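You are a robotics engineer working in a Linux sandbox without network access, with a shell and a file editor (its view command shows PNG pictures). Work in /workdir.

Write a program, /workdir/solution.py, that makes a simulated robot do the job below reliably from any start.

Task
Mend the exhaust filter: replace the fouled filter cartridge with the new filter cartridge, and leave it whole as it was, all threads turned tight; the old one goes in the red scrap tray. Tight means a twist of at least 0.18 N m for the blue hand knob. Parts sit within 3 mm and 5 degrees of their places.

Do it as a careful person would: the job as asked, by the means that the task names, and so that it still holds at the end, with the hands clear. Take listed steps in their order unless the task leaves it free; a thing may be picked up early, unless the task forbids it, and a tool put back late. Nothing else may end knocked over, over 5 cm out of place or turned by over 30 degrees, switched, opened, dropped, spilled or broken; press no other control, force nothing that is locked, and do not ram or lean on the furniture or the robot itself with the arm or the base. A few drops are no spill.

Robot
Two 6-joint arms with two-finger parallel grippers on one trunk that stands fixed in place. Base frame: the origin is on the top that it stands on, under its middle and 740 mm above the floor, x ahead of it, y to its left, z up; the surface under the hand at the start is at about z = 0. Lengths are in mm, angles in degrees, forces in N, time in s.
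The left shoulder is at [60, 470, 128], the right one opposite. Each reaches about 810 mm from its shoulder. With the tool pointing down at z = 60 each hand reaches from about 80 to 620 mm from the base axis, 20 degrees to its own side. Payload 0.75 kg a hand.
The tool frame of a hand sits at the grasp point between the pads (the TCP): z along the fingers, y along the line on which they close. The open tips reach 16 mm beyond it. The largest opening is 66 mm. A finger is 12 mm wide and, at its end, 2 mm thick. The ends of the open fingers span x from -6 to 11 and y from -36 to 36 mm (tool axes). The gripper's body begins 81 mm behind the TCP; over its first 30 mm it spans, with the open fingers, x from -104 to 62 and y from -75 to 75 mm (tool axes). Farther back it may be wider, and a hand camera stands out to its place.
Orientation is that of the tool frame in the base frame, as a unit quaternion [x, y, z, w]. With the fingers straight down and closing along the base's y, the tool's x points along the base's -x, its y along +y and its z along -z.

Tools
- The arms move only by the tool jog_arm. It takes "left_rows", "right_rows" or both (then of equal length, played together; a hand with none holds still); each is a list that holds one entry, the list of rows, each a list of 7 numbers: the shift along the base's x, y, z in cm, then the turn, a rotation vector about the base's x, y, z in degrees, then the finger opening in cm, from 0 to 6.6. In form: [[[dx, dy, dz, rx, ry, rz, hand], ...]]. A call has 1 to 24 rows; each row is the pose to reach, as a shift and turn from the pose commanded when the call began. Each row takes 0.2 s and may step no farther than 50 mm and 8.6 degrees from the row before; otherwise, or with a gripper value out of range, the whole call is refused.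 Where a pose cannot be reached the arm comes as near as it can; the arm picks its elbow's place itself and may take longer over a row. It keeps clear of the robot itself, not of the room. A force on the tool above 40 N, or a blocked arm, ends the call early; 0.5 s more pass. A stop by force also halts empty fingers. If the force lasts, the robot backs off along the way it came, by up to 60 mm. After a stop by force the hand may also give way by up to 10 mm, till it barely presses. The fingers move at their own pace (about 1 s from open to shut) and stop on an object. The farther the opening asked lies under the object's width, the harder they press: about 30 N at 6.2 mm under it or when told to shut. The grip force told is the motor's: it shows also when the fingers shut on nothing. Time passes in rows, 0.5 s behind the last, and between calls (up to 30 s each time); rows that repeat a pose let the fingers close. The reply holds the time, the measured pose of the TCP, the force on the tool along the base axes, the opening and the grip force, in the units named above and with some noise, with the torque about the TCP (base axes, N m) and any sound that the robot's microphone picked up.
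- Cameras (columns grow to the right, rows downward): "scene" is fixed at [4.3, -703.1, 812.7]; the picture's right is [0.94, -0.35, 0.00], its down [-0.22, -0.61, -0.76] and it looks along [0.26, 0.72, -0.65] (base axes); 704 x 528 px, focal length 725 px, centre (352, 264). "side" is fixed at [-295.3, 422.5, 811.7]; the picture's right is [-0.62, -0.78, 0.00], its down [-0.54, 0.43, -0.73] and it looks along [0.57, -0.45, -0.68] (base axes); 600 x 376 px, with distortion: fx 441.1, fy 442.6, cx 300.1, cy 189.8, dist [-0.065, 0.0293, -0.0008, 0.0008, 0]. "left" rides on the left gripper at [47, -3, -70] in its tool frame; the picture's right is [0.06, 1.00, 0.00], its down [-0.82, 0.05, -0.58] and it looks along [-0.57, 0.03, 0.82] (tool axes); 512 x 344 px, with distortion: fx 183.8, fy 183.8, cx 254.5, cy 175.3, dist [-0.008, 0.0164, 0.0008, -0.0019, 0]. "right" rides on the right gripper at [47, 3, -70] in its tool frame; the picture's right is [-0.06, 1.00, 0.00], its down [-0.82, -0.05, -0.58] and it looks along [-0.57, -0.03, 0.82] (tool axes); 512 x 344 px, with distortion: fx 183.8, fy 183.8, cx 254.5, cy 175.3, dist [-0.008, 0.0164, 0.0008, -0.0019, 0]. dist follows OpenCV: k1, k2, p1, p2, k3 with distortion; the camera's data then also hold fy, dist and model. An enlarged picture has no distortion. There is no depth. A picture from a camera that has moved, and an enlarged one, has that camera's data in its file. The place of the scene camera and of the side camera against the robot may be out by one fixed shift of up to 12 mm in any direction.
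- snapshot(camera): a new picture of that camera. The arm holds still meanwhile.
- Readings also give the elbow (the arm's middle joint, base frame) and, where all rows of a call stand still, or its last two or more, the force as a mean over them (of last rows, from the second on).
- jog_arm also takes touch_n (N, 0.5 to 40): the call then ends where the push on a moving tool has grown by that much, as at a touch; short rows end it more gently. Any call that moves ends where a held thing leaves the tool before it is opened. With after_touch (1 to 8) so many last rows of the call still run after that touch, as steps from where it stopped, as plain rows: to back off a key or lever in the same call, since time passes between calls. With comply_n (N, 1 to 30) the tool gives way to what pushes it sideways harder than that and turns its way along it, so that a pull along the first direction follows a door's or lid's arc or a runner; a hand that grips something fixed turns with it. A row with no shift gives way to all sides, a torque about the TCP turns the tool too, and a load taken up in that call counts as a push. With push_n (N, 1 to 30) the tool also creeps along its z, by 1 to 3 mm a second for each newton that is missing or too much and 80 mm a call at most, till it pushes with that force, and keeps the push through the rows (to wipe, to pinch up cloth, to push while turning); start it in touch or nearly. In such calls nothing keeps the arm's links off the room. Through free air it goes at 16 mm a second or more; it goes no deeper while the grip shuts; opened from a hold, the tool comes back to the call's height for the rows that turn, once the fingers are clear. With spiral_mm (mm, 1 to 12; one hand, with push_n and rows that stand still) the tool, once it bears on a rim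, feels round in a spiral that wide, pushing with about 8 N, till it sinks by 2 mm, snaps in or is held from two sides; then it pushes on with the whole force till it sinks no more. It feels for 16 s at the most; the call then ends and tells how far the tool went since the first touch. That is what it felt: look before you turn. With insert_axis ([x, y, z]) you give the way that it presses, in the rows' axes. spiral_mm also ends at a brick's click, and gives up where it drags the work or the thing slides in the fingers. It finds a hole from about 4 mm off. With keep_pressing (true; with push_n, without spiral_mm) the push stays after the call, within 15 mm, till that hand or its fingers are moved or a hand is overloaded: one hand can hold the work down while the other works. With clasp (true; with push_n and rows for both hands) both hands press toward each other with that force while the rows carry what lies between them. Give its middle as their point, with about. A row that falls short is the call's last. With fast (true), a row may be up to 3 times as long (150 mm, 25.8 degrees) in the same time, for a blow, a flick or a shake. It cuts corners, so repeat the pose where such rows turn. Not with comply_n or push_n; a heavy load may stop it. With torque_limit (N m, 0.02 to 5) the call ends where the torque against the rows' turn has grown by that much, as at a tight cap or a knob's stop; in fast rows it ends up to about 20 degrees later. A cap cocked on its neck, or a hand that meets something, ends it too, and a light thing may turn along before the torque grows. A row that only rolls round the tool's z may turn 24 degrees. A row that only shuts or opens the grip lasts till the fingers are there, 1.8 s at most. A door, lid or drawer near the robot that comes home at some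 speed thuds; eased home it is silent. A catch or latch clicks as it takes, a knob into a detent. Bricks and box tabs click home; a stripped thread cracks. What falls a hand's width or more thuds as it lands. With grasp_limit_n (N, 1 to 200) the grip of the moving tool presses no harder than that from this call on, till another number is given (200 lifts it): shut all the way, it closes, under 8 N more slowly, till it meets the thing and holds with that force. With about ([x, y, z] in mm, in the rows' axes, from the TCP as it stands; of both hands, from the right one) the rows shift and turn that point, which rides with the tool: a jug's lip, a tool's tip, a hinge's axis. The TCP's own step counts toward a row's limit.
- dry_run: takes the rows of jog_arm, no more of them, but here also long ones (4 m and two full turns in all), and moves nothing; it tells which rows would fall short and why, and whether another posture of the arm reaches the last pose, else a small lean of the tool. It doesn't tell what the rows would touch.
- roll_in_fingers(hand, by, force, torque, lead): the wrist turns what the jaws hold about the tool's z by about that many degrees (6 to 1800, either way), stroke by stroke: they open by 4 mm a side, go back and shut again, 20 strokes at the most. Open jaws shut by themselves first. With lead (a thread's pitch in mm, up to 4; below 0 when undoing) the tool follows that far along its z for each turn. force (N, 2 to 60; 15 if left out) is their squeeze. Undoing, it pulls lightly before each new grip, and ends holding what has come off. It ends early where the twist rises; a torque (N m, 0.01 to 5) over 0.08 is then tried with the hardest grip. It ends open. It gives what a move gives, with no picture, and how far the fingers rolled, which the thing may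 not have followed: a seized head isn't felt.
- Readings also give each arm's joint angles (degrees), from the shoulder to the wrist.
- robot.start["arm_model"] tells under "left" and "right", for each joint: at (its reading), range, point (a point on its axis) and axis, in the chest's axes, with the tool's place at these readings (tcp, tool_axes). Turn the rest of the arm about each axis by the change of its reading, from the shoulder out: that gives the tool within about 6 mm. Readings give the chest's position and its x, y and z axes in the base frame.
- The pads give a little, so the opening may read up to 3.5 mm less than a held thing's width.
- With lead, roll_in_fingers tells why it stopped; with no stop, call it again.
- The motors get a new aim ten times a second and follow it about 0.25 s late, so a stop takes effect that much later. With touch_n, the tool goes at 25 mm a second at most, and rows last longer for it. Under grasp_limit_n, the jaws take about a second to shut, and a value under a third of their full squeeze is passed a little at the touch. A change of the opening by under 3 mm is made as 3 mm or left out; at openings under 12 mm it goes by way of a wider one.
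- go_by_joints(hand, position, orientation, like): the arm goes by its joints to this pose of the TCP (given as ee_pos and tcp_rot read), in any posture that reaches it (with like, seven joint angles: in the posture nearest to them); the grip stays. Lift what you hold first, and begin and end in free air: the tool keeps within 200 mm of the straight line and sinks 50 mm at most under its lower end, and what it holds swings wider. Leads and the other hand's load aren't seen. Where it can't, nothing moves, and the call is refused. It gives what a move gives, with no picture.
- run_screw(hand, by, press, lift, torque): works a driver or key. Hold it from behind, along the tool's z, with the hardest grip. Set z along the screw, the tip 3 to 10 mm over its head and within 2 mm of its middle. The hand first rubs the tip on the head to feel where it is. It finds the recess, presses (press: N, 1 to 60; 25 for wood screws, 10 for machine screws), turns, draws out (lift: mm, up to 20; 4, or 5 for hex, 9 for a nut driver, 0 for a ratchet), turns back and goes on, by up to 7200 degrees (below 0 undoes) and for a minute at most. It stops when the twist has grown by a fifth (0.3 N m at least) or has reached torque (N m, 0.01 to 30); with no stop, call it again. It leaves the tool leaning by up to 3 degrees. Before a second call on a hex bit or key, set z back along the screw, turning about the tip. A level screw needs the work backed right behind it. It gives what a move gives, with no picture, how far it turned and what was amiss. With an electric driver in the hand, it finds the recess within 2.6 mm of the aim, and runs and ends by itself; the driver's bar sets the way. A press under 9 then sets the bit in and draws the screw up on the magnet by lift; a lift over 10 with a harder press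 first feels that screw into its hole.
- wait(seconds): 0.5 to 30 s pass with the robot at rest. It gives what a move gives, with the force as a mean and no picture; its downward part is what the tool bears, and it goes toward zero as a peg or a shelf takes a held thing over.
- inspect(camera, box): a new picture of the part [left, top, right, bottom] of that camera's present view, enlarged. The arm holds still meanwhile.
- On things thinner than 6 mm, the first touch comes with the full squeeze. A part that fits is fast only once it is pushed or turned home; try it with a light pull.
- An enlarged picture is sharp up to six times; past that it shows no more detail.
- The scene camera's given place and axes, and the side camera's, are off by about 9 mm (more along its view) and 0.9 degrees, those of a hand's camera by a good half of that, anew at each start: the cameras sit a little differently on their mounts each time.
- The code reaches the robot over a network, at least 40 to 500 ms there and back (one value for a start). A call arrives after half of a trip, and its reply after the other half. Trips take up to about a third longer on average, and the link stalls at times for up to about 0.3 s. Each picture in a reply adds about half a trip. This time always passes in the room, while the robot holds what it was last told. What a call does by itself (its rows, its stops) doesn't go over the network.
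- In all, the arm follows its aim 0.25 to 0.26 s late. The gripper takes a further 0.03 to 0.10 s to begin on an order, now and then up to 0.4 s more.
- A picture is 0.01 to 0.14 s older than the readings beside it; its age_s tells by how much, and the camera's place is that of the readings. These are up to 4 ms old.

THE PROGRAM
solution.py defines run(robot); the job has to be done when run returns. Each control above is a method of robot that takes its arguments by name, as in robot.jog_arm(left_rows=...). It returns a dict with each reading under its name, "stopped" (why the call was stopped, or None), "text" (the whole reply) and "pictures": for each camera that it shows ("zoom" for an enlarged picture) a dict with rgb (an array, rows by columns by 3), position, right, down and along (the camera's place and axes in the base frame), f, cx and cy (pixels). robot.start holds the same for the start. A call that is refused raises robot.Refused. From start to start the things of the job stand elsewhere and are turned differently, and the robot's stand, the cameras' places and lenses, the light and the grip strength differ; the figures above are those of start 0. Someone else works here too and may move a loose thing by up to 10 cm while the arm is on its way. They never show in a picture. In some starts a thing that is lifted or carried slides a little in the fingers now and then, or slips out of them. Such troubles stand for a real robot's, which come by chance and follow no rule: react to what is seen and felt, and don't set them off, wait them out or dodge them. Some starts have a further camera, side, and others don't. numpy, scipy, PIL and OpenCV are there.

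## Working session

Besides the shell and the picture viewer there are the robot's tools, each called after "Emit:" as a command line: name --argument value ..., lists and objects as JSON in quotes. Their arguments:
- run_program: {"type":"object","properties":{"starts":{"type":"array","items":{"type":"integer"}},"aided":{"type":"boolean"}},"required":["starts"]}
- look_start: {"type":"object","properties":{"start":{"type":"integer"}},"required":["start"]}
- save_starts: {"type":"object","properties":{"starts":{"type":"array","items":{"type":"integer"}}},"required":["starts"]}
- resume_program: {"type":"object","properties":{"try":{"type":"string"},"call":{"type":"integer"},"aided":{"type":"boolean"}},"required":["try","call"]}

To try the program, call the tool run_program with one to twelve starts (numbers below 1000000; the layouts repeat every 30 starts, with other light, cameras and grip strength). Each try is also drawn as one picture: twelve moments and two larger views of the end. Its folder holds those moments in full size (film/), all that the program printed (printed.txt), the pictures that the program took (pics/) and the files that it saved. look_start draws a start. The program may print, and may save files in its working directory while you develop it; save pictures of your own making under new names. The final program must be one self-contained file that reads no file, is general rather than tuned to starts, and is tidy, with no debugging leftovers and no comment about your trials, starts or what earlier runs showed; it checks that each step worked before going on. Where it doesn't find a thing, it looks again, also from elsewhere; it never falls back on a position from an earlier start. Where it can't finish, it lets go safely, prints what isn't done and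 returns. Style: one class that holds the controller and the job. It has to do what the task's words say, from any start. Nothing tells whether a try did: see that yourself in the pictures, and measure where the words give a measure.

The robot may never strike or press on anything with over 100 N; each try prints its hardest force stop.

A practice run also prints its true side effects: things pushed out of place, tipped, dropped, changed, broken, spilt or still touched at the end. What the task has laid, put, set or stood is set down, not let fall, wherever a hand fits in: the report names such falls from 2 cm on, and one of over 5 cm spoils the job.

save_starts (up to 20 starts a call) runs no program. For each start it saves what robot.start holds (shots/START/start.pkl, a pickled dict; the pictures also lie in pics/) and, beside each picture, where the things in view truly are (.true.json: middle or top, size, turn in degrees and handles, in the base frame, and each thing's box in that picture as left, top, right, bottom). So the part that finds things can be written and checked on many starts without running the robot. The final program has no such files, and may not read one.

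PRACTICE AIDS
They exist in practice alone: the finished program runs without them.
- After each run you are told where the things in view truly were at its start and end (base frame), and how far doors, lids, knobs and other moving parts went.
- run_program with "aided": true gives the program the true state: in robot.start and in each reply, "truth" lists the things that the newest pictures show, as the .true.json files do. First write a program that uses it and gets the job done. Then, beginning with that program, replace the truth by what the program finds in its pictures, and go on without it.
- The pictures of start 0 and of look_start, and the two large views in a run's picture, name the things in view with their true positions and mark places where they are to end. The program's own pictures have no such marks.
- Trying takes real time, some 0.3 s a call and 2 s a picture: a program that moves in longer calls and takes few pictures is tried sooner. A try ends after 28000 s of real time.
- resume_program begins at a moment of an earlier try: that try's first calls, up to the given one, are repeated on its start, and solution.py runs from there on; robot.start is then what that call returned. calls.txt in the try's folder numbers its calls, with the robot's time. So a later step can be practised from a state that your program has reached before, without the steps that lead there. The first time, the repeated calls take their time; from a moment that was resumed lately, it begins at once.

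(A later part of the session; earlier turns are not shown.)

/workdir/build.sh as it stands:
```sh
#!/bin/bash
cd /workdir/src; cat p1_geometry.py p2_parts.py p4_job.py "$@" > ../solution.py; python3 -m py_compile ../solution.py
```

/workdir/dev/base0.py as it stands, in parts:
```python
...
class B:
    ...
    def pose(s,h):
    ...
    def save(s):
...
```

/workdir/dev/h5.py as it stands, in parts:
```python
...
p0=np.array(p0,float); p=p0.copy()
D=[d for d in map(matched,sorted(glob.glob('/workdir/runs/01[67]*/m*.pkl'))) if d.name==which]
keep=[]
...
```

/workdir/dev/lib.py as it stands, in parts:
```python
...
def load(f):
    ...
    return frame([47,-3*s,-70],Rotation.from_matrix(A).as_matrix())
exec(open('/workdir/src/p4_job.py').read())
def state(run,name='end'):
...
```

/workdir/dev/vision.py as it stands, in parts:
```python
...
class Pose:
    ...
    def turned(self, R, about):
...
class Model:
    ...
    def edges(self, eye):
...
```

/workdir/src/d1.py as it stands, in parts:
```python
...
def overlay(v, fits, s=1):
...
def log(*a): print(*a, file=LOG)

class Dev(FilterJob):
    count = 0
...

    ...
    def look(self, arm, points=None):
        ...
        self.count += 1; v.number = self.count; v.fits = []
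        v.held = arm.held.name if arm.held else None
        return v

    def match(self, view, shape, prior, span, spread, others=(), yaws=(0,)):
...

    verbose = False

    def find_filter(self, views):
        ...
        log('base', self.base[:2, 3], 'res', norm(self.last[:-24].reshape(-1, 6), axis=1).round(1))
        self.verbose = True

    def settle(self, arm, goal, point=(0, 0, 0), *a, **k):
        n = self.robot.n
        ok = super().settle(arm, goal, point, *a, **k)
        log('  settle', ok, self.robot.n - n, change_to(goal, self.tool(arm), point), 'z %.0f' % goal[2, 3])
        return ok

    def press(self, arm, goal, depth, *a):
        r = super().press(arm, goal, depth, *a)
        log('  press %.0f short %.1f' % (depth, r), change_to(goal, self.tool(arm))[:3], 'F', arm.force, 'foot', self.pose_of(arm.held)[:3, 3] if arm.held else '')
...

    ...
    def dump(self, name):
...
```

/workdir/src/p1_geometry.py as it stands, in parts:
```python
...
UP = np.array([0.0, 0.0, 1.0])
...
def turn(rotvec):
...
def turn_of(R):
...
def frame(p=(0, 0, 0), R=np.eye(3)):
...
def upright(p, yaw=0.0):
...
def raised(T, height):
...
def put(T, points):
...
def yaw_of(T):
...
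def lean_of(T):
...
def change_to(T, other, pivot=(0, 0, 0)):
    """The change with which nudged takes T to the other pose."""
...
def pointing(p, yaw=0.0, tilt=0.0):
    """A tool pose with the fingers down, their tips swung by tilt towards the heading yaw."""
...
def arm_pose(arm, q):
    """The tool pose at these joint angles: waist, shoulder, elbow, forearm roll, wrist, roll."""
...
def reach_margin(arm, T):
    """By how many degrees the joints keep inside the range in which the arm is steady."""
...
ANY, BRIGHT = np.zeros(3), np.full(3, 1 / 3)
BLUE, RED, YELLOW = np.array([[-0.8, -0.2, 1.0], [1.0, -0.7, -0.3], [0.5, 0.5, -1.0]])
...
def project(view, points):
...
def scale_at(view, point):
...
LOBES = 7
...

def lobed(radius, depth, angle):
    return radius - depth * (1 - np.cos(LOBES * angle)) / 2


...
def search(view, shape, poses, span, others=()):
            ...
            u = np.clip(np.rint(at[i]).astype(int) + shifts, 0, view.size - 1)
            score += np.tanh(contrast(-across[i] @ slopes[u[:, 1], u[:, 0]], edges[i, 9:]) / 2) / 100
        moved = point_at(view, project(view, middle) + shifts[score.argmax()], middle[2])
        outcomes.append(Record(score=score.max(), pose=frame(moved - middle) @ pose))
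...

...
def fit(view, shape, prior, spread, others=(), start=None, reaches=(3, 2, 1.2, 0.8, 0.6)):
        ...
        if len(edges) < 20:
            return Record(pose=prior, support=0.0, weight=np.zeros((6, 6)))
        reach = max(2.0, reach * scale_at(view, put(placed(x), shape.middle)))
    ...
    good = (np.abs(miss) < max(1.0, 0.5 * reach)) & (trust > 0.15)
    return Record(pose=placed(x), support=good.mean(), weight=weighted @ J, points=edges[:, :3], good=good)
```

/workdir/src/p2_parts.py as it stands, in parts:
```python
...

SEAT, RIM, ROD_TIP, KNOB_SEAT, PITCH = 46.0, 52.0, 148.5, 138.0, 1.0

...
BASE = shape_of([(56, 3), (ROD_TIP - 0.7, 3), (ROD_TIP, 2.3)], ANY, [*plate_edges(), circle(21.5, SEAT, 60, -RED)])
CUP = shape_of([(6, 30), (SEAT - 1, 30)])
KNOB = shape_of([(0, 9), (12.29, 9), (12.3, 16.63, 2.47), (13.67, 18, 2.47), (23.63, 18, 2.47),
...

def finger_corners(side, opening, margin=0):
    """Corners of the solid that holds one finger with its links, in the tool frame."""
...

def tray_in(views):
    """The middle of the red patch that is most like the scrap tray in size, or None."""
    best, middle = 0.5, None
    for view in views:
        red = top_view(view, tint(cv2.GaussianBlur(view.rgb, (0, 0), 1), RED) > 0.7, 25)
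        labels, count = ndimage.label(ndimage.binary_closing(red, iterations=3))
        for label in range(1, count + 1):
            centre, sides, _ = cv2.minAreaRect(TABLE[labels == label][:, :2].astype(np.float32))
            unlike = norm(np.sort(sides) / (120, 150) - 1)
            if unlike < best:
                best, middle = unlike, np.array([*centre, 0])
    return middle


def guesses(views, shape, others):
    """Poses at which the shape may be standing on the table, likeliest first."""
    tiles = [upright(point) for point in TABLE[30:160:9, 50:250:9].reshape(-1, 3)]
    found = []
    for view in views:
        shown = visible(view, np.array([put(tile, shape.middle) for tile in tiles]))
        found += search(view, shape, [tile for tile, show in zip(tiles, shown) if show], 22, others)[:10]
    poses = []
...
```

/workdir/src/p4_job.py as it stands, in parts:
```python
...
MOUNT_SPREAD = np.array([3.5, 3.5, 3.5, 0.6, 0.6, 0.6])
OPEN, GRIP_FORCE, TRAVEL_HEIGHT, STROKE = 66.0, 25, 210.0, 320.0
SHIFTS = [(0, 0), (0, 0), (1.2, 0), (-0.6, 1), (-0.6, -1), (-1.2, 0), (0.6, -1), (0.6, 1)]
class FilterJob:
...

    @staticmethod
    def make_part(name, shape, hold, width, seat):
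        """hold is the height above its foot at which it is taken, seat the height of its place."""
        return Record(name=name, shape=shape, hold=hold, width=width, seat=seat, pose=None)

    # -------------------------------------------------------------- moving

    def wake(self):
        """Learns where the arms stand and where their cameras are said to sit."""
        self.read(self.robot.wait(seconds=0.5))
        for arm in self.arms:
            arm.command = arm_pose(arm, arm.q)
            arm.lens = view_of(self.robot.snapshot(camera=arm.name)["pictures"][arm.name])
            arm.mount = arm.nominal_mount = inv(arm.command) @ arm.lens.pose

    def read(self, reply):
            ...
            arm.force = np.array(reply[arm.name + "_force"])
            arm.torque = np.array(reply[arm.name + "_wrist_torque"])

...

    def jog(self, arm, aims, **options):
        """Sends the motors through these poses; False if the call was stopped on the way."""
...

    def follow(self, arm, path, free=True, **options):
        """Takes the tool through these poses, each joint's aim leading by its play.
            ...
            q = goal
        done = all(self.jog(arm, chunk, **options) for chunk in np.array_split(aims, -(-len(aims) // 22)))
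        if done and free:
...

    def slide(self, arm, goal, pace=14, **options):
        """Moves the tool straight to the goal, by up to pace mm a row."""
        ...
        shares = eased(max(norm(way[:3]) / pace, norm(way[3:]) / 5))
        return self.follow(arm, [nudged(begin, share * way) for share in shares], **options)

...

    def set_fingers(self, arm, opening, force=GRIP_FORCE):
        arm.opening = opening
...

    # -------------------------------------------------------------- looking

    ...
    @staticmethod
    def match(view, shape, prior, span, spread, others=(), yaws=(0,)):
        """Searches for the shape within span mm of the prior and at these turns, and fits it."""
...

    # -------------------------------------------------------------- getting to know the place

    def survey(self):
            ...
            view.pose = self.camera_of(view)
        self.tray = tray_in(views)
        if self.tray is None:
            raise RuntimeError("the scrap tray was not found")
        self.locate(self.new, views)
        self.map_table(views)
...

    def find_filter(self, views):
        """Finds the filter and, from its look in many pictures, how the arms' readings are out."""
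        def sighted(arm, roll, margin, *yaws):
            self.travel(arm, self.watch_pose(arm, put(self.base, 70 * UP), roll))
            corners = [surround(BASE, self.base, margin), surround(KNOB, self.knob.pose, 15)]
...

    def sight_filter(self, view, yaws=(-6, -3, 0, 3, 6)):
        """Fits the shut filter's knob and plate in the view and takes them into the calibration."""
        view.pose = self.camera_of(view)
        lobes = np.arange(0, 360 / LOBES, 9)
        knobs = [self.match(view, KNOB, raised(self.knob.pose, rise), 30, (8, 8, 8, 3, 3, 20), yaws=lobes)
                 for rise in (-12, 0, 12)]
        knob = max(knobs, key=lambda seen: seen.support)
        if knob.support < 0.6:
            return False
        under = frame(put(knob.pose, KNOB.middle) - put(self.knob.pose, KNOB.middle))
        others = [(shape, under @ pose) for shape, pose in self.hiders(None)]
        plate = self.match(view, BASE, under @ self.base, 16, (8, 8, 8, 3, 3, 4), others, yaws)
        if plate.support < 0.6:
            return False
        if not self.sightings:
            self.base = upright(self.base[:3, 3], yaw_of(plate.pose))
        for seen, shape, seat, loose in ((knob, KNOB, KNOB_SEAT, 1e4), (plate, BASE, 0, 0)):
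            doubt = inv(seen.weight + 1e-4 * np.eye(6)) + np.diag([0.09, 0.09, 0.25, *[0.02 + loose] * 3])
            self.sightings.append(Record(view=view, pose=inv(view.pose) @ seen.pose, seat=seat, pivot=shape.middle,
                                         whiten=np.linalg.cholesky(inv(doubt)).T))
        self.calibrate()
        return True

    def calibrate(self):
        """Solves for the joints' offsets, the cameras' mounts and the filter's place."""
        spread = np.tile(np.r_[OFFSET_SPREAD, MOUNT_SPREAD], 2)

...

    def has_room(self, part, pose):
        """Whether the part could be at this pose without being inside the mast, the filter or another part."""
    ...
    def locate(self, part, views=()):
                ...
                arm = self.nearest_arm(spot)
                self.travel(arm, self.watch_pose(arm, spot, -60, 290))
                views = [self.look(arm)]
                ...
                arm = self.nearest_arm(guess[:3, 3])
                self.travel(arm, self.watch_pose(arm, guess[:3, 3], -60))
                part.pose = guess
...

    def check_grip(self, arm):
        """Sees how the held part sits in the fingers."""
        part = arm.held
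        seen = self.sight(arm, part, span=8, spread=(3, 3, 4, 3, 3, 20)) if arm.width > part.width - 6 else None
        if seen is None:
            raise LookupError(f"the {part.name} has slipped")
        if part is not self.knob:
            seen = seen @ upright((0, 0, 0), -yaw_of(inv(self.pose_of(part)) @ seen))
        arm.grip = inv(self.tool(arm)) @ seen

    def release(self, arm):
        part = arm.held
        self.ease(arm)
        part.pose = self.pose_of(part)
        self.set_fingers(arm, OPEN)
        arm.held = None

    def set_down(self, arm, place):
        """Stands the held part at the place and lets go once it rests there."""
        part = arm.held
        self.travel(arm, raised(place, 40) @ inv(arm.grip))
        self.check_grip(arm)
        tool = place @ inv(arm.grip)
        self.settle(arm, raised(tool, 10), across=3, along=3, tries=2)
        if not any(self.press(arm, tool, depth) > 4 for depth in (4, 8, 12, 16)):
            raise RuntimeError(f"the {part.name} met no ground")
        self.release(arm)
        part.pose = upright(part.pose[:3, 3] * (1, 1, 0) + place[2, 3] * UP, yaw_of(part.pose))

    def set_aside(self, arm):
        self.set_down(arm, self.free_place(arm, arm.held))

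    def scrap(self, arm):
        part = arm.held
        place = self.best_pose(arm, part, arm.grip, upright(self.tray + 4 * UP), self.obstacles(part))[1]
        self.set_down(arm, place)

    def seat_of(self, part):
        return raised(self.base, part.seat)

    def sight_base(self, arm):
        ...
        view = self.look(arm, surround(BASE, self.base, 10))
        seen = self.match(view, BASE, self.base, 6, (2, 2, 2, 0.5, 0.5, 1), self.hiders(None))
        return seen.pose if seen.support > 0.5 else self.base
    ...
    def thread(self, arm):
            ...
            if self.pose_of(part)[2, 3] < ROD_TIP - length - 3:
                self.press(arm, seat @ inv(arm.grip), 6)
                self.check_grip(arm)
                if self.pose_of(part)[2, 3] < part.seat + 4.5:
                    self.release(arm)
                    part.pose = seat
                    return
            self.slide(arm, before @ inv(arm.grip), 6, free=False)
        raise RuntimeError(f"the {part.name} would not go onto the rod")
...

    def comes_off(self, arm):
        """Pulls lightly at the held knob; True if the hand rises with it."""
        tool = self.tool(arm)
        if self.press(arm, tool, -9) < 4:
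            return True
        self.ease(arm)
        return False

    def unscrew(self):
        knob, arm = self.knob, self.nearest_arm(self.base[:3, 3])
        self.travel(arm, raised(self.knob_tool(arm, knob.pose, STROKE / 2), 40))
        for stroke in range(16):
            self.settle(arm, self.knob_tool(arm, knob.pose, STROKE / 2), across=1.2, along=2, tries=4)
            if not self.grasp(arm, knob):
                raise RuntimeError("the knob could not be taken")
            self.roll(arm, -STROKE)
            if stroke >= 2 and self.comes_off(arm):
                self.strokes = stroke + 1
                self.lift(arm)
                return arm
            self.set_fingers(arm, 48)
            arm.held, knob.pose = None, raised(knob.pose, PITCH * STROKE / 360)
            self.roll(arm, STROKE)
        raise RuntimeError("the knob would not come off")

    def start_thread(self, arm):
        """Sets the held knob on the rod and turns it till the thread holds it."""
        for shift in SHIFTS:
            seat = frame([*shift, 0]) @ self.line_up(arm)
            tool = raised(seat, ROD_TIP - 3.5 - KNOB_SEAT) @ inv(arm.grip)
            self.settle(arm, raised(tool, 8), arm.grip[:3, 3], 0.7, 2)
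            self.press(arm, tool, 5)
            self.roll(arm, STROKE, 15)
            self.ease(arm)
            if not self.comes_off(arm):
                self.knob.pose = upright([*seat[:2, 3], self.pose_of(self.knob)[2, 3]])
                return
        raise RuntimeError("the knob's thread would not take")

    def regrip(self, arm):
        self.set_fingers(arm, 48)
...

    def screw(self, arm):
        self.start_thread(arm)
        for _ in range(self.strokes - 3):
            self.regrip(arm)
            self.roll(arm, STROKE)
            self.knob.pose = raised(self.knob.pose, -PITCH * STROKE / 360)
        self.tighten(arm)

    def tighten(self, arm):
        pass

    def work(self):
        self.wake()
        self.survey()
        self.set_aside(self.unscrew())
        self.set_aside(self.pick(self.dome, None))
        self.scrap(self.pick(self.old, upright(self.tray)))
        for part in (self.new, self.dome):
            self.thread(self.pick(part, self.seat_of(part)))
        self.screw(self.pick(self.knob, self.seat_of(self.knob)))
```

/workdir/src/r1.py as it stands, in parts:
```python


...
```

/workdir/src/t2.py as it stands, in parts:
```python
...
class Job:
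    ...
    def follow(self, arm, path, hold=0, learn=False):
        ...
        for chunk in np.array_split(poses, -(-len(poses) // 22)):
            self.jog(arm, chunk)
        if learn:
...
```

View /workdir/v/D.png

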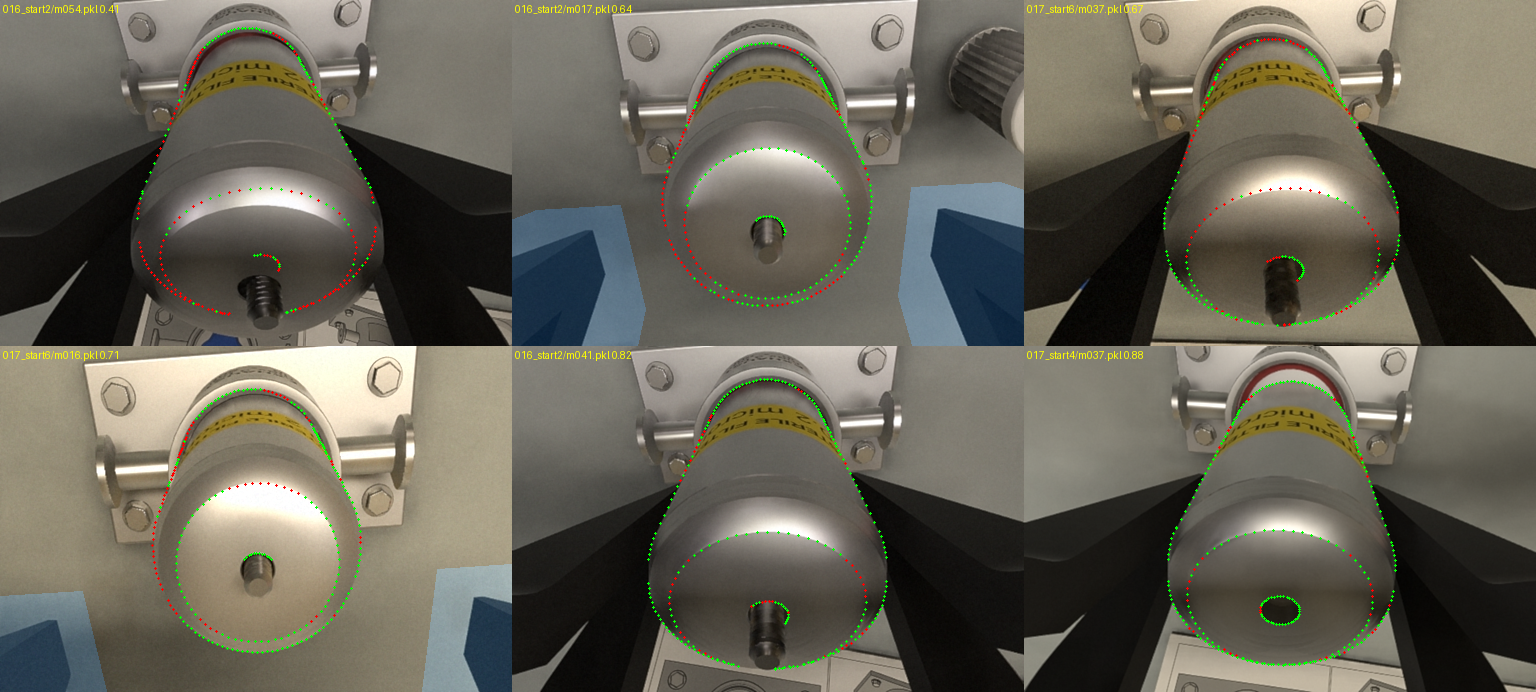

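```bash
cd /workdir/dev; cat > h6.py <<'E'
from lib import *
for r in (0,1,2,3,4,8):
    j=FilterJob.__new__(FilterJob); j.__dict__.update(pickle.load(open('/workdir/runs/015_start%d/state.pkl'%r,'rb')))
    R=np.array([change_to(raised(j.base,s.seat),j.camera_of(s.view)@s.pose,s.pivot) for s in j.sightings])
    print(r,'knob z',R[0::2,2].round(1),'plate z',R[1::2,2].round(1))
D=[d for d in map(matched,sorted(glob.glob('/workdir/runs/01[67]*/m*.pkl'))) if d.name=='BASE']
for d in D:
    r=fit(d,BASE,d.fit,(2,2,2,.5,.5,1),d.others)
    out=[]
    for S,sp in ((shape_of([(140,3),(147.8,3),(148.5,2.3)]),(.1,.1,3,.01,.01,.01)),(shape_of([(45,.1),(45.1,.1)],ANY,[circle(21.5,46,90,-RED)]),(.1,.1,3,.01,.01,.01)),(shape_of([(5,.1),(5.1,.1)],ANY,plate_edges()),(2,2,3,.01,.01,1))):
        q=fit(d,S,r.pose,sp,d.others,reaches=(1,.7,.5)); out.append((round(q.support,2),change_to(r.pose,q.pose)[2].round(2)))
    print(d.file[14:],d.held,r.pose[2,3].round(2),np.array(out).tolist())
E
python3 h6.py
```

```text
0 knob z [-1.1 -0.4  0.5 -1.  -1.   0.4 -5.7 -8. ] plate z [ 0.1  0.3  0.2  0.2  1.2  0.4 -2.7 -3.5]
1 knob z [ -1.1   0.2   0.5  -0.3  -0.1   0.6  -4.9 -13.6] plate z [-0.6  0.6  0.3 -0.1 -0.5 -0.6 -2.3 -1.2]
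2 knob z [ -1.3   0.   -0.1  -0.5  -0.9  -0.2  -4.4 -14. ] plate z [ 0.5  0.   0.3  1.4  2.  -0.3 -0.8 -1.6]
3 knob z [ -0.9   0.    0.2  -1.7  -0.7   0.3 -15.7  -7. ] plate z [ 0.   0.2  0.5 -0.3  0.5  0.8 -5.1 -0.6]
4 knob z [-1.7 -0.3 -0.1 -0.6 -0.8 -0.2 -3.2 -5.6 12.1] plate z [ 0.5  0.3 -0.1  0.3 -0.6 -0.1 -2.2 -1.   9.1]
8 knob z [-0.8  0.3 -0.   7.3 -0.8 -0.6 -7.4 -4.9] plate z [ 0.3  0.3  0.3  0.3  0.5  0.9 -3.  -1.5]
016_start2/m027.pkl new cartridge 0.58 [[0.88, -0.06], [0.92, 1.67], [0.96, -0.09]]
016_start2/m038.pkl dome 0.44 [[0.91, 0.01], [0.87, -0.12], [0.99, -0.04]]
017_start4/m028.pkl new cartridge 0.02 [[0.72, -1.89], [0.86, 1.38], [0.95, -0.17]]
017_start4/m035.pkl dome -0.1 [[0.72, 0.05], [0.92, -0.31], [0.99, -0.12]]
017_start4/m042.pkl knob -0.46 [[0.75, -0.09], [0.0, 0.0], [0.88, -0.11]]
017_start6/m027.pkl new cartridge -0.03 [[0.78, -0.78], [0.69, 2.2], [0.94, -0.14]]
017_start6/m034.pkl dome -0.12 [[0.69, 0.04], [0.82, -1.04], [0.99, -0.09]]
017_start6/m041.pkl knob -0.43 [[0.66, -1.48], [0.0, 0.0], [0.92, -0.18]]
```

```bash
cd /workdir; python3 - <<'E'
s=open('src/p2_parts.py').read()
s=s.replace("SEAT, RIM, ROD_TIP, KNOB_SEAT, PITCH = 46.0, 52.0, 148.5, 138.0, 1.0","SEAT, RIM, KNOB_SEAT, THREAD_TOP, ROD_TIP, PITCH = 46.0, 52.0, 138.0, 143.7, 147.2, 1.0")
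s=s.replace("z=6.0)","z=4.7)").replace("CUP = shape_of([(6, 30), (SEAT - 1, 30)])","CUP = shape_of([(5, 30), (SEAT - 1, 30)])")
a=s.index("DOME = "); b=s.index("def finger_corners")
s=s[:a]+'''DOME = shape_of([(0, 24.2), (82.7, 24.2), (87.8, 22.7), (91, 18), (92, 3.8)], ANY,
                [circle(3.8, 92, 40, -BRIGHT), circle(18.1, 91.1, 70, ANY)])
CARTRIDGE = shape_of([(0, 15.8), (0.8, 16.55), (65, 16.35), (65.1, 16.55), (73.3, 16.55), (74, 15.9)], ANY,
                     [circle(3.65, 74, 60, -BRIGHT)])


'''+s[b:]
a=s.index("def tray_in"); b=s.index("def guesses")
s=s[:a]+'''def tray_in(views):
    """The middle of the red patch that is most like the scrap tray in size, and how unlike it is."""
    best = Record(middle=None, unlike=1.0)
    for view in views:
        red = top_view(view, tint(cv2.GaussianBlur(view.rgb, (0, 0), 1), RED) > 0.8, 25)
        labels, count = ndimage.label(ndimage.binary_closing(red, iterations=4))
        for label in range(1, count + 1):
            centre, sides, _ = cv2.minAreaRect(TABLE[labels == label][:, :2].astype(np.float32))
            unlike = norm(np.sort(sides) / (120, 150) - 1)
            if unlike < best.unlike:
                best = Record(middle=np.array([*centre, 0]), unlike=unlike)
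    return best


def is_brown(view, shape, pose):
    """Whether the thing at this pose has the colour of a fouled cartridge."""
    points = put(pose, np.linspace(0.5, 0.9, 9)[:, None] * shape.body[-1, 0] * UP)
    return np.median(tint(sample(view, project(view, points)), np.array([1, 0, -1]))) > 0.45


'''+s[b:]
open('src/p2_parts.py','w').write(s)

s=open('src/p1_geometry.py').read()
s=s.replace('''            score += np.tanh(contrast(-across[i] @ slopes[u[:, 1], u[:, 0]], edges[i, 9:]) / 2) / 100
''','''            slope, colour = slopes[u[:, 1], u[:, 0]], edges[i, 9:]
            sideways = across[i, ::-1] * [1, -1] @ slope
            crossing = contrast(-across[i] @ slope, colour)
            skew = contrast(sideways, colour) + contrast(-sideways, colour) * colour.any()
            score += (crossing - skew) / (crossing + skew + 1) / 100
''')
s=s.replace('''            return Record(pose=prior, support=0.0, weight=np.zeros((6, 6)))''','''            return Record(pose=prior, support=0.0, count=0)''')
s=s.replace("Record(pose=placed(x), support=good.mean(), weight","Record(pose=placed(x), support=good.mean(), count=good.sum(), weight")
s+='''

def match(view, shape, priors, span, spread, others=()):
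    """Searches for the shape within span mm of the priors and fits it; the best of up to three fits."""
    best = Record(pose=priors[0], support=0.0, count=0)
    for found in search(view, shape, priors, span, others)[:3]:
        seen = fit(view, shape, found.pose, spread, others)
        best = seen if seen.support > best.support else best
        if best.support > 0.78:
            break
    return best
'''
open('src/p1_geometry.py','w').write(s)

s=open('src/p4_job.py').read()
def cut(s,a,b,new):
    i=s.index(a); k=s.index(b,i+1) if b else len(s); return s[:i]+new+s[k:]
s=s.replace("OPEN, GRIP_FORCE, TRAVEL_HEIGHT, STROKE = 66.0, 25, 210.0, 320.0","OPEN, TRAVEL_HEIGHT, STROKE = 66.0, 210.0, 320.0\nTWIST_NEEDED, TWIST_AIM = 0.18, 0.36    # N m")
s=cut(s,"    def jog(","    def follow(",'''    def send(self, arm, moves, end, **options):
        """Runs rows of (shift, turn) that end at this pose; False if the call was stopped on the way."""
        rows = [[*shift / 10, *rotvec, arm.opening / 10] for shift, rotvec in moves]
        reply = self.robot.jog_arm(**{arm.name + "_rows": [np.round(rows, 4).tolist()]}, **options)
        self.read(reply)
        arm.command = arm_pose(arm, arm.q) if reply["stopped"] else end
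        return not reply["stopped"]

    def jog(self, arm, aims):
        """Sends the motors through these poses."""
        begin = arm.command
        moves = [(T[:3, 3] - begin[:3, 3], turn_of(T[:3, :3] @ begin[:3, :3].T)) for T in aims]
        return self.send(arm, moves, aims[-1])

    def roll(self, arm, angle, pace=22, **options):
        """Turns the last joint alone, by up to pace degrees a row."""
        angles = np.linspace(0, angle, int(np.ceil(abs(angle) / pace)) + 1)[1:]
        moves = [(np.zeros(3), a * arm.command[:3, 2]) for a in angles]
        return self.send(arm, moves, arm.command @ upright((0, 0, 0), angle), **options)

    def set_fingers(self, arm, opening):
        arm.opening = opening
        self.jog(arm, [arm.command] * 2)

''')
s=cut(s,"    def set_fingers(self, arm, opening, force","    # -------------------------------------------------------------- looking","")
s=s.replace("def follow(self, arm, path, free=True, **options)","def follow(self, arm, path, free=True)").replace("self.jog(arm, chunk, **options)","self.jog(arm, chunk)")
s=s.replace("def slide(self, arm, goal, pace=14, **options)","def slide(self, arm, goal, pace=14, free=True)").replace("for share in shares], **options)","for share in shares], free)")
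s=s.replace('''            arm.torque = np.array(reply[arm.name + "_wrist_torque"])''','''            arm.twist = -R[:, 2] @ reply[arm.name + "_wrist_torque"]''')
s=cut(s,"    @staticmethod\n    def match(","    # -------------------------------------------------------------- getting",'''    def sight(self, arm, part, span=10):
        """Looks at a part where it is thought to be; its fitted pose, or None if it isn't there."""
        prior, others = self.pose_of(part), self.hiders(part)
        if self.on_rod(prior) and part is not self.knob:
            others.append((BASE, self.base))
        view = self.look(arm, surround(part.shape, prior, span + 3))
        spread = (3, 3, 4, 3, 3, 20) if arm.held is part else (4, 4, 3, 1, 1, 20)
        choices = [[raised(prior, rise) for rise in (-4, 0, 4)]]
        if arm.held is part:
            tool = self.tool(arm)
            choices.append([tool @ frame([0, 0, slide], turn([0, swing, 0])) @ arm.grip
                            for slide in (-14, -7, 0, 7, 14) for swing in (-24, -16, -8, 0, 8, 16, 24)])
        for priors in choices:
            seen = match(view, part.shape, turned(part.shape, priors), span, spread, others)
            if seen.support > 0.55 and seen.count > 60:
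                mistaken = part.shape is CARTRIDGE and is_brown(view, CARTRIDGE, seen.pose) != (part is self.old)
                return None if mistaken else seen.pose
        return None

''')
s=s.replace('''        self.tray = tray_in(views)
        if self.tray is None:
            raise RuntimeError("the scrap tray was not found")
''','''        self.find_tray(views)
''')
s=cut(s,"    def sight_filter(","    def calibrate(",'''    def sight_filter(self, view, yaws=(-6, -3, 0, 3, 6)):
        """Fits the shut filter's knob and plate in the view and takes them into the calibration."""
        view.pose = self.camera_of(view)
        knobs = turned(KNOB, [raised(self.knob.pose, rise) for rise in (-12, 0, 12)])
        knob = match(view, KNOB, knobs, 30, (8, 8, 8, 3, 3, 20))
        if knob.support < 0.7:
            return False
        shift = frame(put(knob.pose, KNOB.middle) - put(self.knob.pose, KNOB.middle))
        plates = [shift @ self.base @ upright((0, 0, 0), yaw) for yaw in yaws]
        others = [(shape, shift @ pose) for shape, pose in self.hiders(None)]
        plate = match(view, BASE, plates, 16, (8, 8, 8, 3, 3, 4), others)
        if plate.support < 0.6:
            return False
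        if not self.sightings:
            self.base = upright(self.base[:3, 3], yaw_of(plate.pose))
        for seen, shape, seat, radius, loose in ((knob, KNOB, KNOB_SEAT, 17, 1e4), (plate, BASE, 0, 60, 0.02)):
            ray = put(seen.pose, shape.middle) - view.pose[:3, 3]
            depth = 0.4 * ray / scale_at(view, put(seen.pose, shape.middle)) / radius
            doubt = inv(seen.weight + 1e-4 * np.eye(6)) + np.diag([0.09, 0.09, 0.09, loose, loose, loose])
            doubt[:3, :3] += np.outer(depth, depth)
            self.sightings.append(Record(view=view, pose=inv(view.pose) @ seen.pose, seat=seat, pivot=shape.middle,
                                         whiten=np.linalg.cholesky(inv(doubt)).T))
        self.calibrate()
        return True

''')
s=s.replace('''    def has_room(''','''    def find_tray(self, views=()):
        """Finds the scrap tray in the views or, failing that, by looking from several sides."""
        arm = self.nearest_arm(self.tray if self.tray is not None else np.array([250, 250, 0]))
        seen = tray_in(views)
        for shift in ((0, -120), (0, -120), (-90, -60), (90, -120), (0, 60), (-90, 60), (90, 60)):
            if seen.unlike < 0.22:
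                break
            near = next(p for p in (seen.middle, self.tray, np.array([250, 250, 0])) if p is not None)
            self.travel(arm, self.watch_pose(arm, near + (*shift, 0), 0, 290, heading=0))
            seen = tray_in([self.look(arm)])
        if seen.unlike > 0.35:
            raise RuntimeError("the scrap tray was not found")
        self.tray = seen.middle

    def has_room(''')
s=cut(s,"    @staticmethod\n    def watch_pose(","    def find_filter(",'''    @staticmethod
    def watch_pose(arm, point, height=240, roll=None):
        """A pose at this height that points the tool at the point.

        The camera looks along the base's x unless the last joint is given a roll.
        """
        heading = np.degrees(np.arctan2(*(point - arm.shoulder)[1::-1]))
        for tilt in range(0, 60, 5):
            pose = pointing(point, heading, tilt) @ frame([0, 0, (point[2] - height) / np.cos(np.radians(tilt))])
            if reach_margin(arm, pose) > 5:
                break
        return pose @ upright((0, 0, 0), heading if roll is None else roll * arm.side)

''')
s=s.replace("self.watch_pose(arm, near + (*shift, 0), 0, 290, heading=0)","self.watch_pose(arm, near + (*shift, 0), 290)")
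s=s.replace("self.watch_pose(arm, put(self.base, 70 * UP), roll)","self.watch_pose(arm, put(self.base, 70 * UP), roll=roll)")
s=s.replace("self.watch_pose(arm, spot, -60, 290)","self.watch_pose(arm, spot, 290)").replace("self.watch_pose(arm, guess[:3, 3], -60)","self.watch_pose(arm, guess[:3, 3])")
s=cut(s,"    def check_grip(","    def seat_of(",'''    def check_grip(self, arm):
        """Sees how the held part sits in the fingers."""
        part = arm.held
        seen = self.sight(arm, part, span=7) if arm.width > part.width - 8 else None
        if seen is None:
            raise LookupError(f"the {part.name} has slipped")
        arm.grip = inv(self.tool(arm)) @ seen @ upright((0, 0, 0), -yaw_of(inv(self.pose_of(part)) @ seen))

    def release(self, arm):
        """Lets go of the held part and draws the hand back over it."""
        part = arm.held
        self.ease(arm)
        part.pose = self.pose_of(part)
        self.set_fingers(arm, OPEN)
        arm.held = None
        self.slide(arm, raised(self.tool(arm), part.shape.body[-1, 0] - part.hold + 55))

    def set_down(self, arm, place):
        """Stands the held part at the place and lets go once it rests there; False if something is in the way."""
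        part = arm.held
        self.travel(arm, raised(place, 50) @ inv(arm.grip))
        self.check_grip(arm)
        tool = place @ inv(arm.grip)
        self.settle(arm, raised(tool, 45), across=4, along=4, tries=2)
        blocked = self.press(arm, tool, -8, pace=7) > 10
        if blocked or not any(self.press(arm, tool, depth) > 4 for depth in (2, 6, 10, 14)):
            self.lift(arm)
            return False
        self.release(arm)
        part.pose = upright([*part.pose[:2, 3], place[2, 3]], yaw_of(part.pose))
        if self.sight(arm, part) is None:
            raise LookupError(f"the {part.name} is not where it was put")
        return True

    def set_aside(self, arm):
        for _ in range(4):
            place = self.free_place(arm, arm.held)
            if self.set_down(arm, place):
                return
            self.bare &= distances_from(place[:3, 3]) > 50
        raise RuntimeError(f"the {arm.held.name} could not be set down")

    def scrap(self, arm):
        """Stands the held part in the middle of the scrap tray."""
        part = arm.held
        for _ in range(4):
            self.find_tray()
            place = self.best_pose(arm, part, arm.grip, upright(self.tray + 4 * UP), self.obstacles(part))[1]
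            if self.set_down(arm, place):
                break
        else:
            raise RuntimeError(f"the {part.name} could not be set down in the tray")
        self.find_tray()
        if norm(part.pose[:2, 3] - self.tray[:2]) > 55:
            raise LookupError(f"the {part.name} is not in the tray")

''')
s=s.replace("seen = self.match(view, BASE, self.base, 6,","seen = match(view, BASE, [self.base], 6,")
s=s.replace('''                self.press(arm, seat @ inv(arm.grip), 6)
                self.check_grip(arm)
                if self.pose_of(part)[2, 3] < part.seat + 4.5:
                    self.release(arm)
                    part.pose = seat
                    return
''','''                self.press(arm, seat @ inv(arm.grip), 5)
                self.check_grip(arm)
                if self.pose_of(part)[2, 3] < part.seat + 2.8:
                    self.release(arm)
                    part.pose = seat
                    return
''')
s=cut(s,"    def comes_off(","    def start_thread(",'''    def comes_off(self, arm):
        """Pulls lightly at the held knob; True if it is seen to rise with the hand."""
        tool = self.tool(arm)
        for pull in (8, 13, 18):
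            self.press(arm, tool, -pull)
            rise = self.tool(arm)[2, 3] - tool[2, 3]
            if rise > 5 or arm.force[2] < -13:
                break
        if rise > 2:
            self.check_grip(arm)
            if self.pose_of(self.knob)[2, 3] > THREAD_TOP + 1.8:
                return True
        self.ease(arm)
        return False

    def take_knob(self, arm, roll):
        """Takes a fresh hold of the threaded knob, with the last joint at this angle."""
        if arm.held:
            self.set_fingers(arm, 48)
            arm.held = None
            self.roll(arm, roll - arm.q[5] - arm.offsets[5])
        self.settle(arm, self.knob_tool(arm, self.knob.pose, roll), across=1.2, along=2, tries=4)
        if not self.grasp(arm, self.knob):
            raise LookupError("the knob is not on the rod")

    def turn_knob(self, arm, angle, pace=22, **options):
        """Turns the held knob clockwise by this angle and keeps count of its height."""
        begun = arm.q[5]
        done = self.roll(arm, angle, pace, **options)
        self.knob.pose = raised(self.knob.pose, (begun - arm.q[5]) * PITCH / 360)
        return done

    def unscrew(self):
        """Turns the knob off the rod and lifts it; gives the arm."""
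        arm = self.nearest_arm(self.base[:3, 3])
        self.travel(arm, raised(self.knob_tool(arm, self.knob.pose, STROKE / 2), 40))
        for _ in range(16):
            self.take_knob(arm, STROKE / 2)
            self.turn_knob(arm, -STROKE)
            if self.knob.pose[2, 3] > KNOB_SEAT + 2 and self.comes_off(arm):
                self.thread_length = self.knob.pose[2, 3] - KNOB_SEAT
                self.lift(arm)
                return arm
        raise RuntimeError("the knob would not come off")

''')
s=s.replace("raised(seat, ROD_TIP - 3.5 - KNOB_SEAT)","raised(seat, THREAD_TOP - KNOB_SEAT)")
s=s.replace("self.knob.pose = upright([*seat[:2, 3], self.pose_of(self.knob)[2, 3]])","self.knob.pose = raised(self.base, KNOB_SEAT + self.thread_length - PITCH * STROKE / 360)")
s=cut(s,"    def regrip(",None,'''    def screw(self, arm):
        """Starts the held knob on the rod, runs it down and tightens it."""
        self.start_thread(arm)
        while self.knob.pose[2, 3] > KNOB_SEAT + 2.2 * PITCH:
            self.take_knob(arm, -STROKE / 2)
            self.turn_knob(arm, STROKE)
        self.tighten(arm)

    def tighten(self, arm):
        """Turns the knob slowly till the twist, less what it took running free, is well over the need."""
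        running = []
        for _ in range(8):
            self.take_knob(arm, -STROKE / 2)
            while arm.q[5] < 80 and self.turn_knob(arm, 80, 4, torque_limit=0.12):
                running.append(arm.twist)
                if arm.twist > 0.2:
                    break
            else:
                if arm.q[5] >= 80 + 60:
                    continue
            free = min(np.median(running), 0.1) if running else 0.1
            self.ease(arm)
            twists = []
            while arm.q[5] < 165 and len(twists) < 16 and max(twists, default=0) < TWIST_AIM:
                self.turn_knob(arm, 3, 3)
                twists.append(arm.twist - free)
            if max(twists, default=0) > TWIST_NEEDED + 0.08:
                self.release(arm)
                return
        raise RuntimeError("the knob would not come tight")

    # -------------------------------------------------------------- the job

    def recover(self, part):
        """After a slip: frees the hand and finds the part again."""
        for arm in self.arms:
            if arm.held is part:
                part.pose = self.pose_of(part)
                self.set_fingers(arm, OPEN)
                arm.held = None
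        self.locate(part)

    def bring(self, part, place, finish, take=None):
        """Takes the part and has finish put it down; after a slip it is found and taken again."""
        for _ in range(4):
            try:
                return finish(take() if take else self.pick(part, place))
            except LookupError:
                self.recover(part)
                take = None
        raise RuntimeError(f"the {part.name} kept slipping")

    def work(self):
        self.wake()
        self.survey()
        self.bring(self.knob, None, self.set_aside, self.unscrew)
        self.bring(self.dome, None, self.set_aside)
        self.bring(self.old, upright(self.tray), self.scrap)
        for part, finish in ((self.new, self.thread), (self.dome, self.thread), (self.knob, self.screw)):
            self.bring(part, self.seat_of(part), finish)
        for arm in self.arms:
            self.rest(arm)
''')
open('src/p4_job.py','w').write(s)

s=open('src/p1_geometry.py').read()
s=s.replace('''def lobed(''','''def turned(shape, poses):
    """The poses, and for a lobed shape also its other turns about its axis."""
    yaws = np.arange(0, 360 / LOBES, 10.3) if shape.body[:, 2].any() else [0]
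    return [pose @ upright((0, 0, 0), yaw) for pose in poses for yaw in yaws]


def lobed(''')
open('src/p1_geometry.py','w').write(s)

s=open('src/d1.py').read()
s=cut(s,"    def match(","    verbose = False",'')
s=s.replace('''class Dev(FilterJob):''','''_match = match
JOB = []
def match(view, shape, priors, span, spread, others=()):
    r = _match(view, shape, priors, span, spread, others)
    self, prior = JOB[0], priors[len(priors) // 2]
    name = [n for n in ('KNOB', 'BASE', 'DOME', 'CARTRIDGE') if globals()[n] is shape][0]
    if hasattr(r, 'points'):
        view.fits.append((project(view, put(r.pose, r.points)), r.good))
    Image.fromarray(overlay(view, view.fits[-2:])).save('o%03d.jpg' % view.number, quality=92)
    if self.verbose:
        log('  v%d %s sup %.2f n %d d %s at %s lean %.1f' % (view.number, name, r.support, r.count, change_to(prior, r.pose, shape.middle)[:3].round(1), r.pose[:3, 3].round(1), lean_of(r.pose)))
        pickle.dump(dict(rgb=view.rgb.astype(np.uint8), f=view.f, centre=view.centre, dist=view.dist, pose=view.pose, clear=view.clear, name=name, priors=priors, others=others, held=view.held, base=self.base, fit=r.pose, spread=spread, span=span), open('m%03d.pkl' % view.number, 'wb'))
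    return r


class Dev(FilterJob):
    def __init__(self, robot):
        super().__init__(robot); JOB.append(self)

    def turn_knob(self, arm, angle, *a, **k):
        r = super().turn_knob(arm, angle, *a, **k)
        if abs(angle) < 100: log('  turn %.0f q %.0f twist %.2f z %.2f' % (angle, arm.q[5], arm.twist, self.knob.pose[2, 3]))
        return r

    def find_tray(self, *a):
        super().find_tray(*a); log('  tray', self.tray)

    def recover(self, part):
        import sys; log('RECOVER', repr(sys.exception()), self.robot.n); print('recover', repr(sys.exception()))
        self.dump('recover'); super().recover(part)
''')
s=s.replace("    def press(self, arm, goal, depth, *a):\n        r = super().press(arm, goal, depth, *a)","    def press(self, arm, goal, depth, *a, **k):\n        r = super().press(arm, goal, depth, *a, **k)")
s=s.replace("        v.held = arm.held.name if arm.held else None\n","        v.held = arm.held.name if arm.held else None\n        if points is None and self.verbose: pickle.dump(dict(rgb=v.rgb.astype(np.uint8), f=v.f, centre=v.centre, dist=v.dist, pose=v.pose, clear=v.clear), open('s%03d.pkl' % v.number, 'wb'))\n")
s=s.replace("        self.verbose = True\n","        self.verbose = True\n        for v in views: pickle.dump(dict(rgb=v.rgb.astype(np.uint8), f=v.f, centre=v.centre, dist=v.dist, pose=self.camera_of(v), clear=v.clear), open('s%03d.pkl' % v.number, 'wb'))\n")
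s=s.replace("log('  settle', ok, self.robot.n - n, change_to(goal, self.tool(arm), point),","log('  settle', ok, self.robot.n - n, change_to(goal, self.tool(arm), point)[:5].round(1),")
open('src/d1.py','w').write(s)
E
cat > L <<'E'
#!/bin/bash
cut -c1-160 /workdir/runs/$1/log.txt | grep -v '^    [a-z~ ]\|^  File'
E
chmod +x L; sed -n '/def tighten/,/def recover/p' src/p4_job.py | head -5; ./build.sh d1.py r1.py
```

```text
    def tighten(self, arm):
        """Turns the knob slowly till the twist, less what it took running free, is well over the need."""
        running = []
        for _ in range(8):
            self.take_knob(arm, -STROKE / 2)
```

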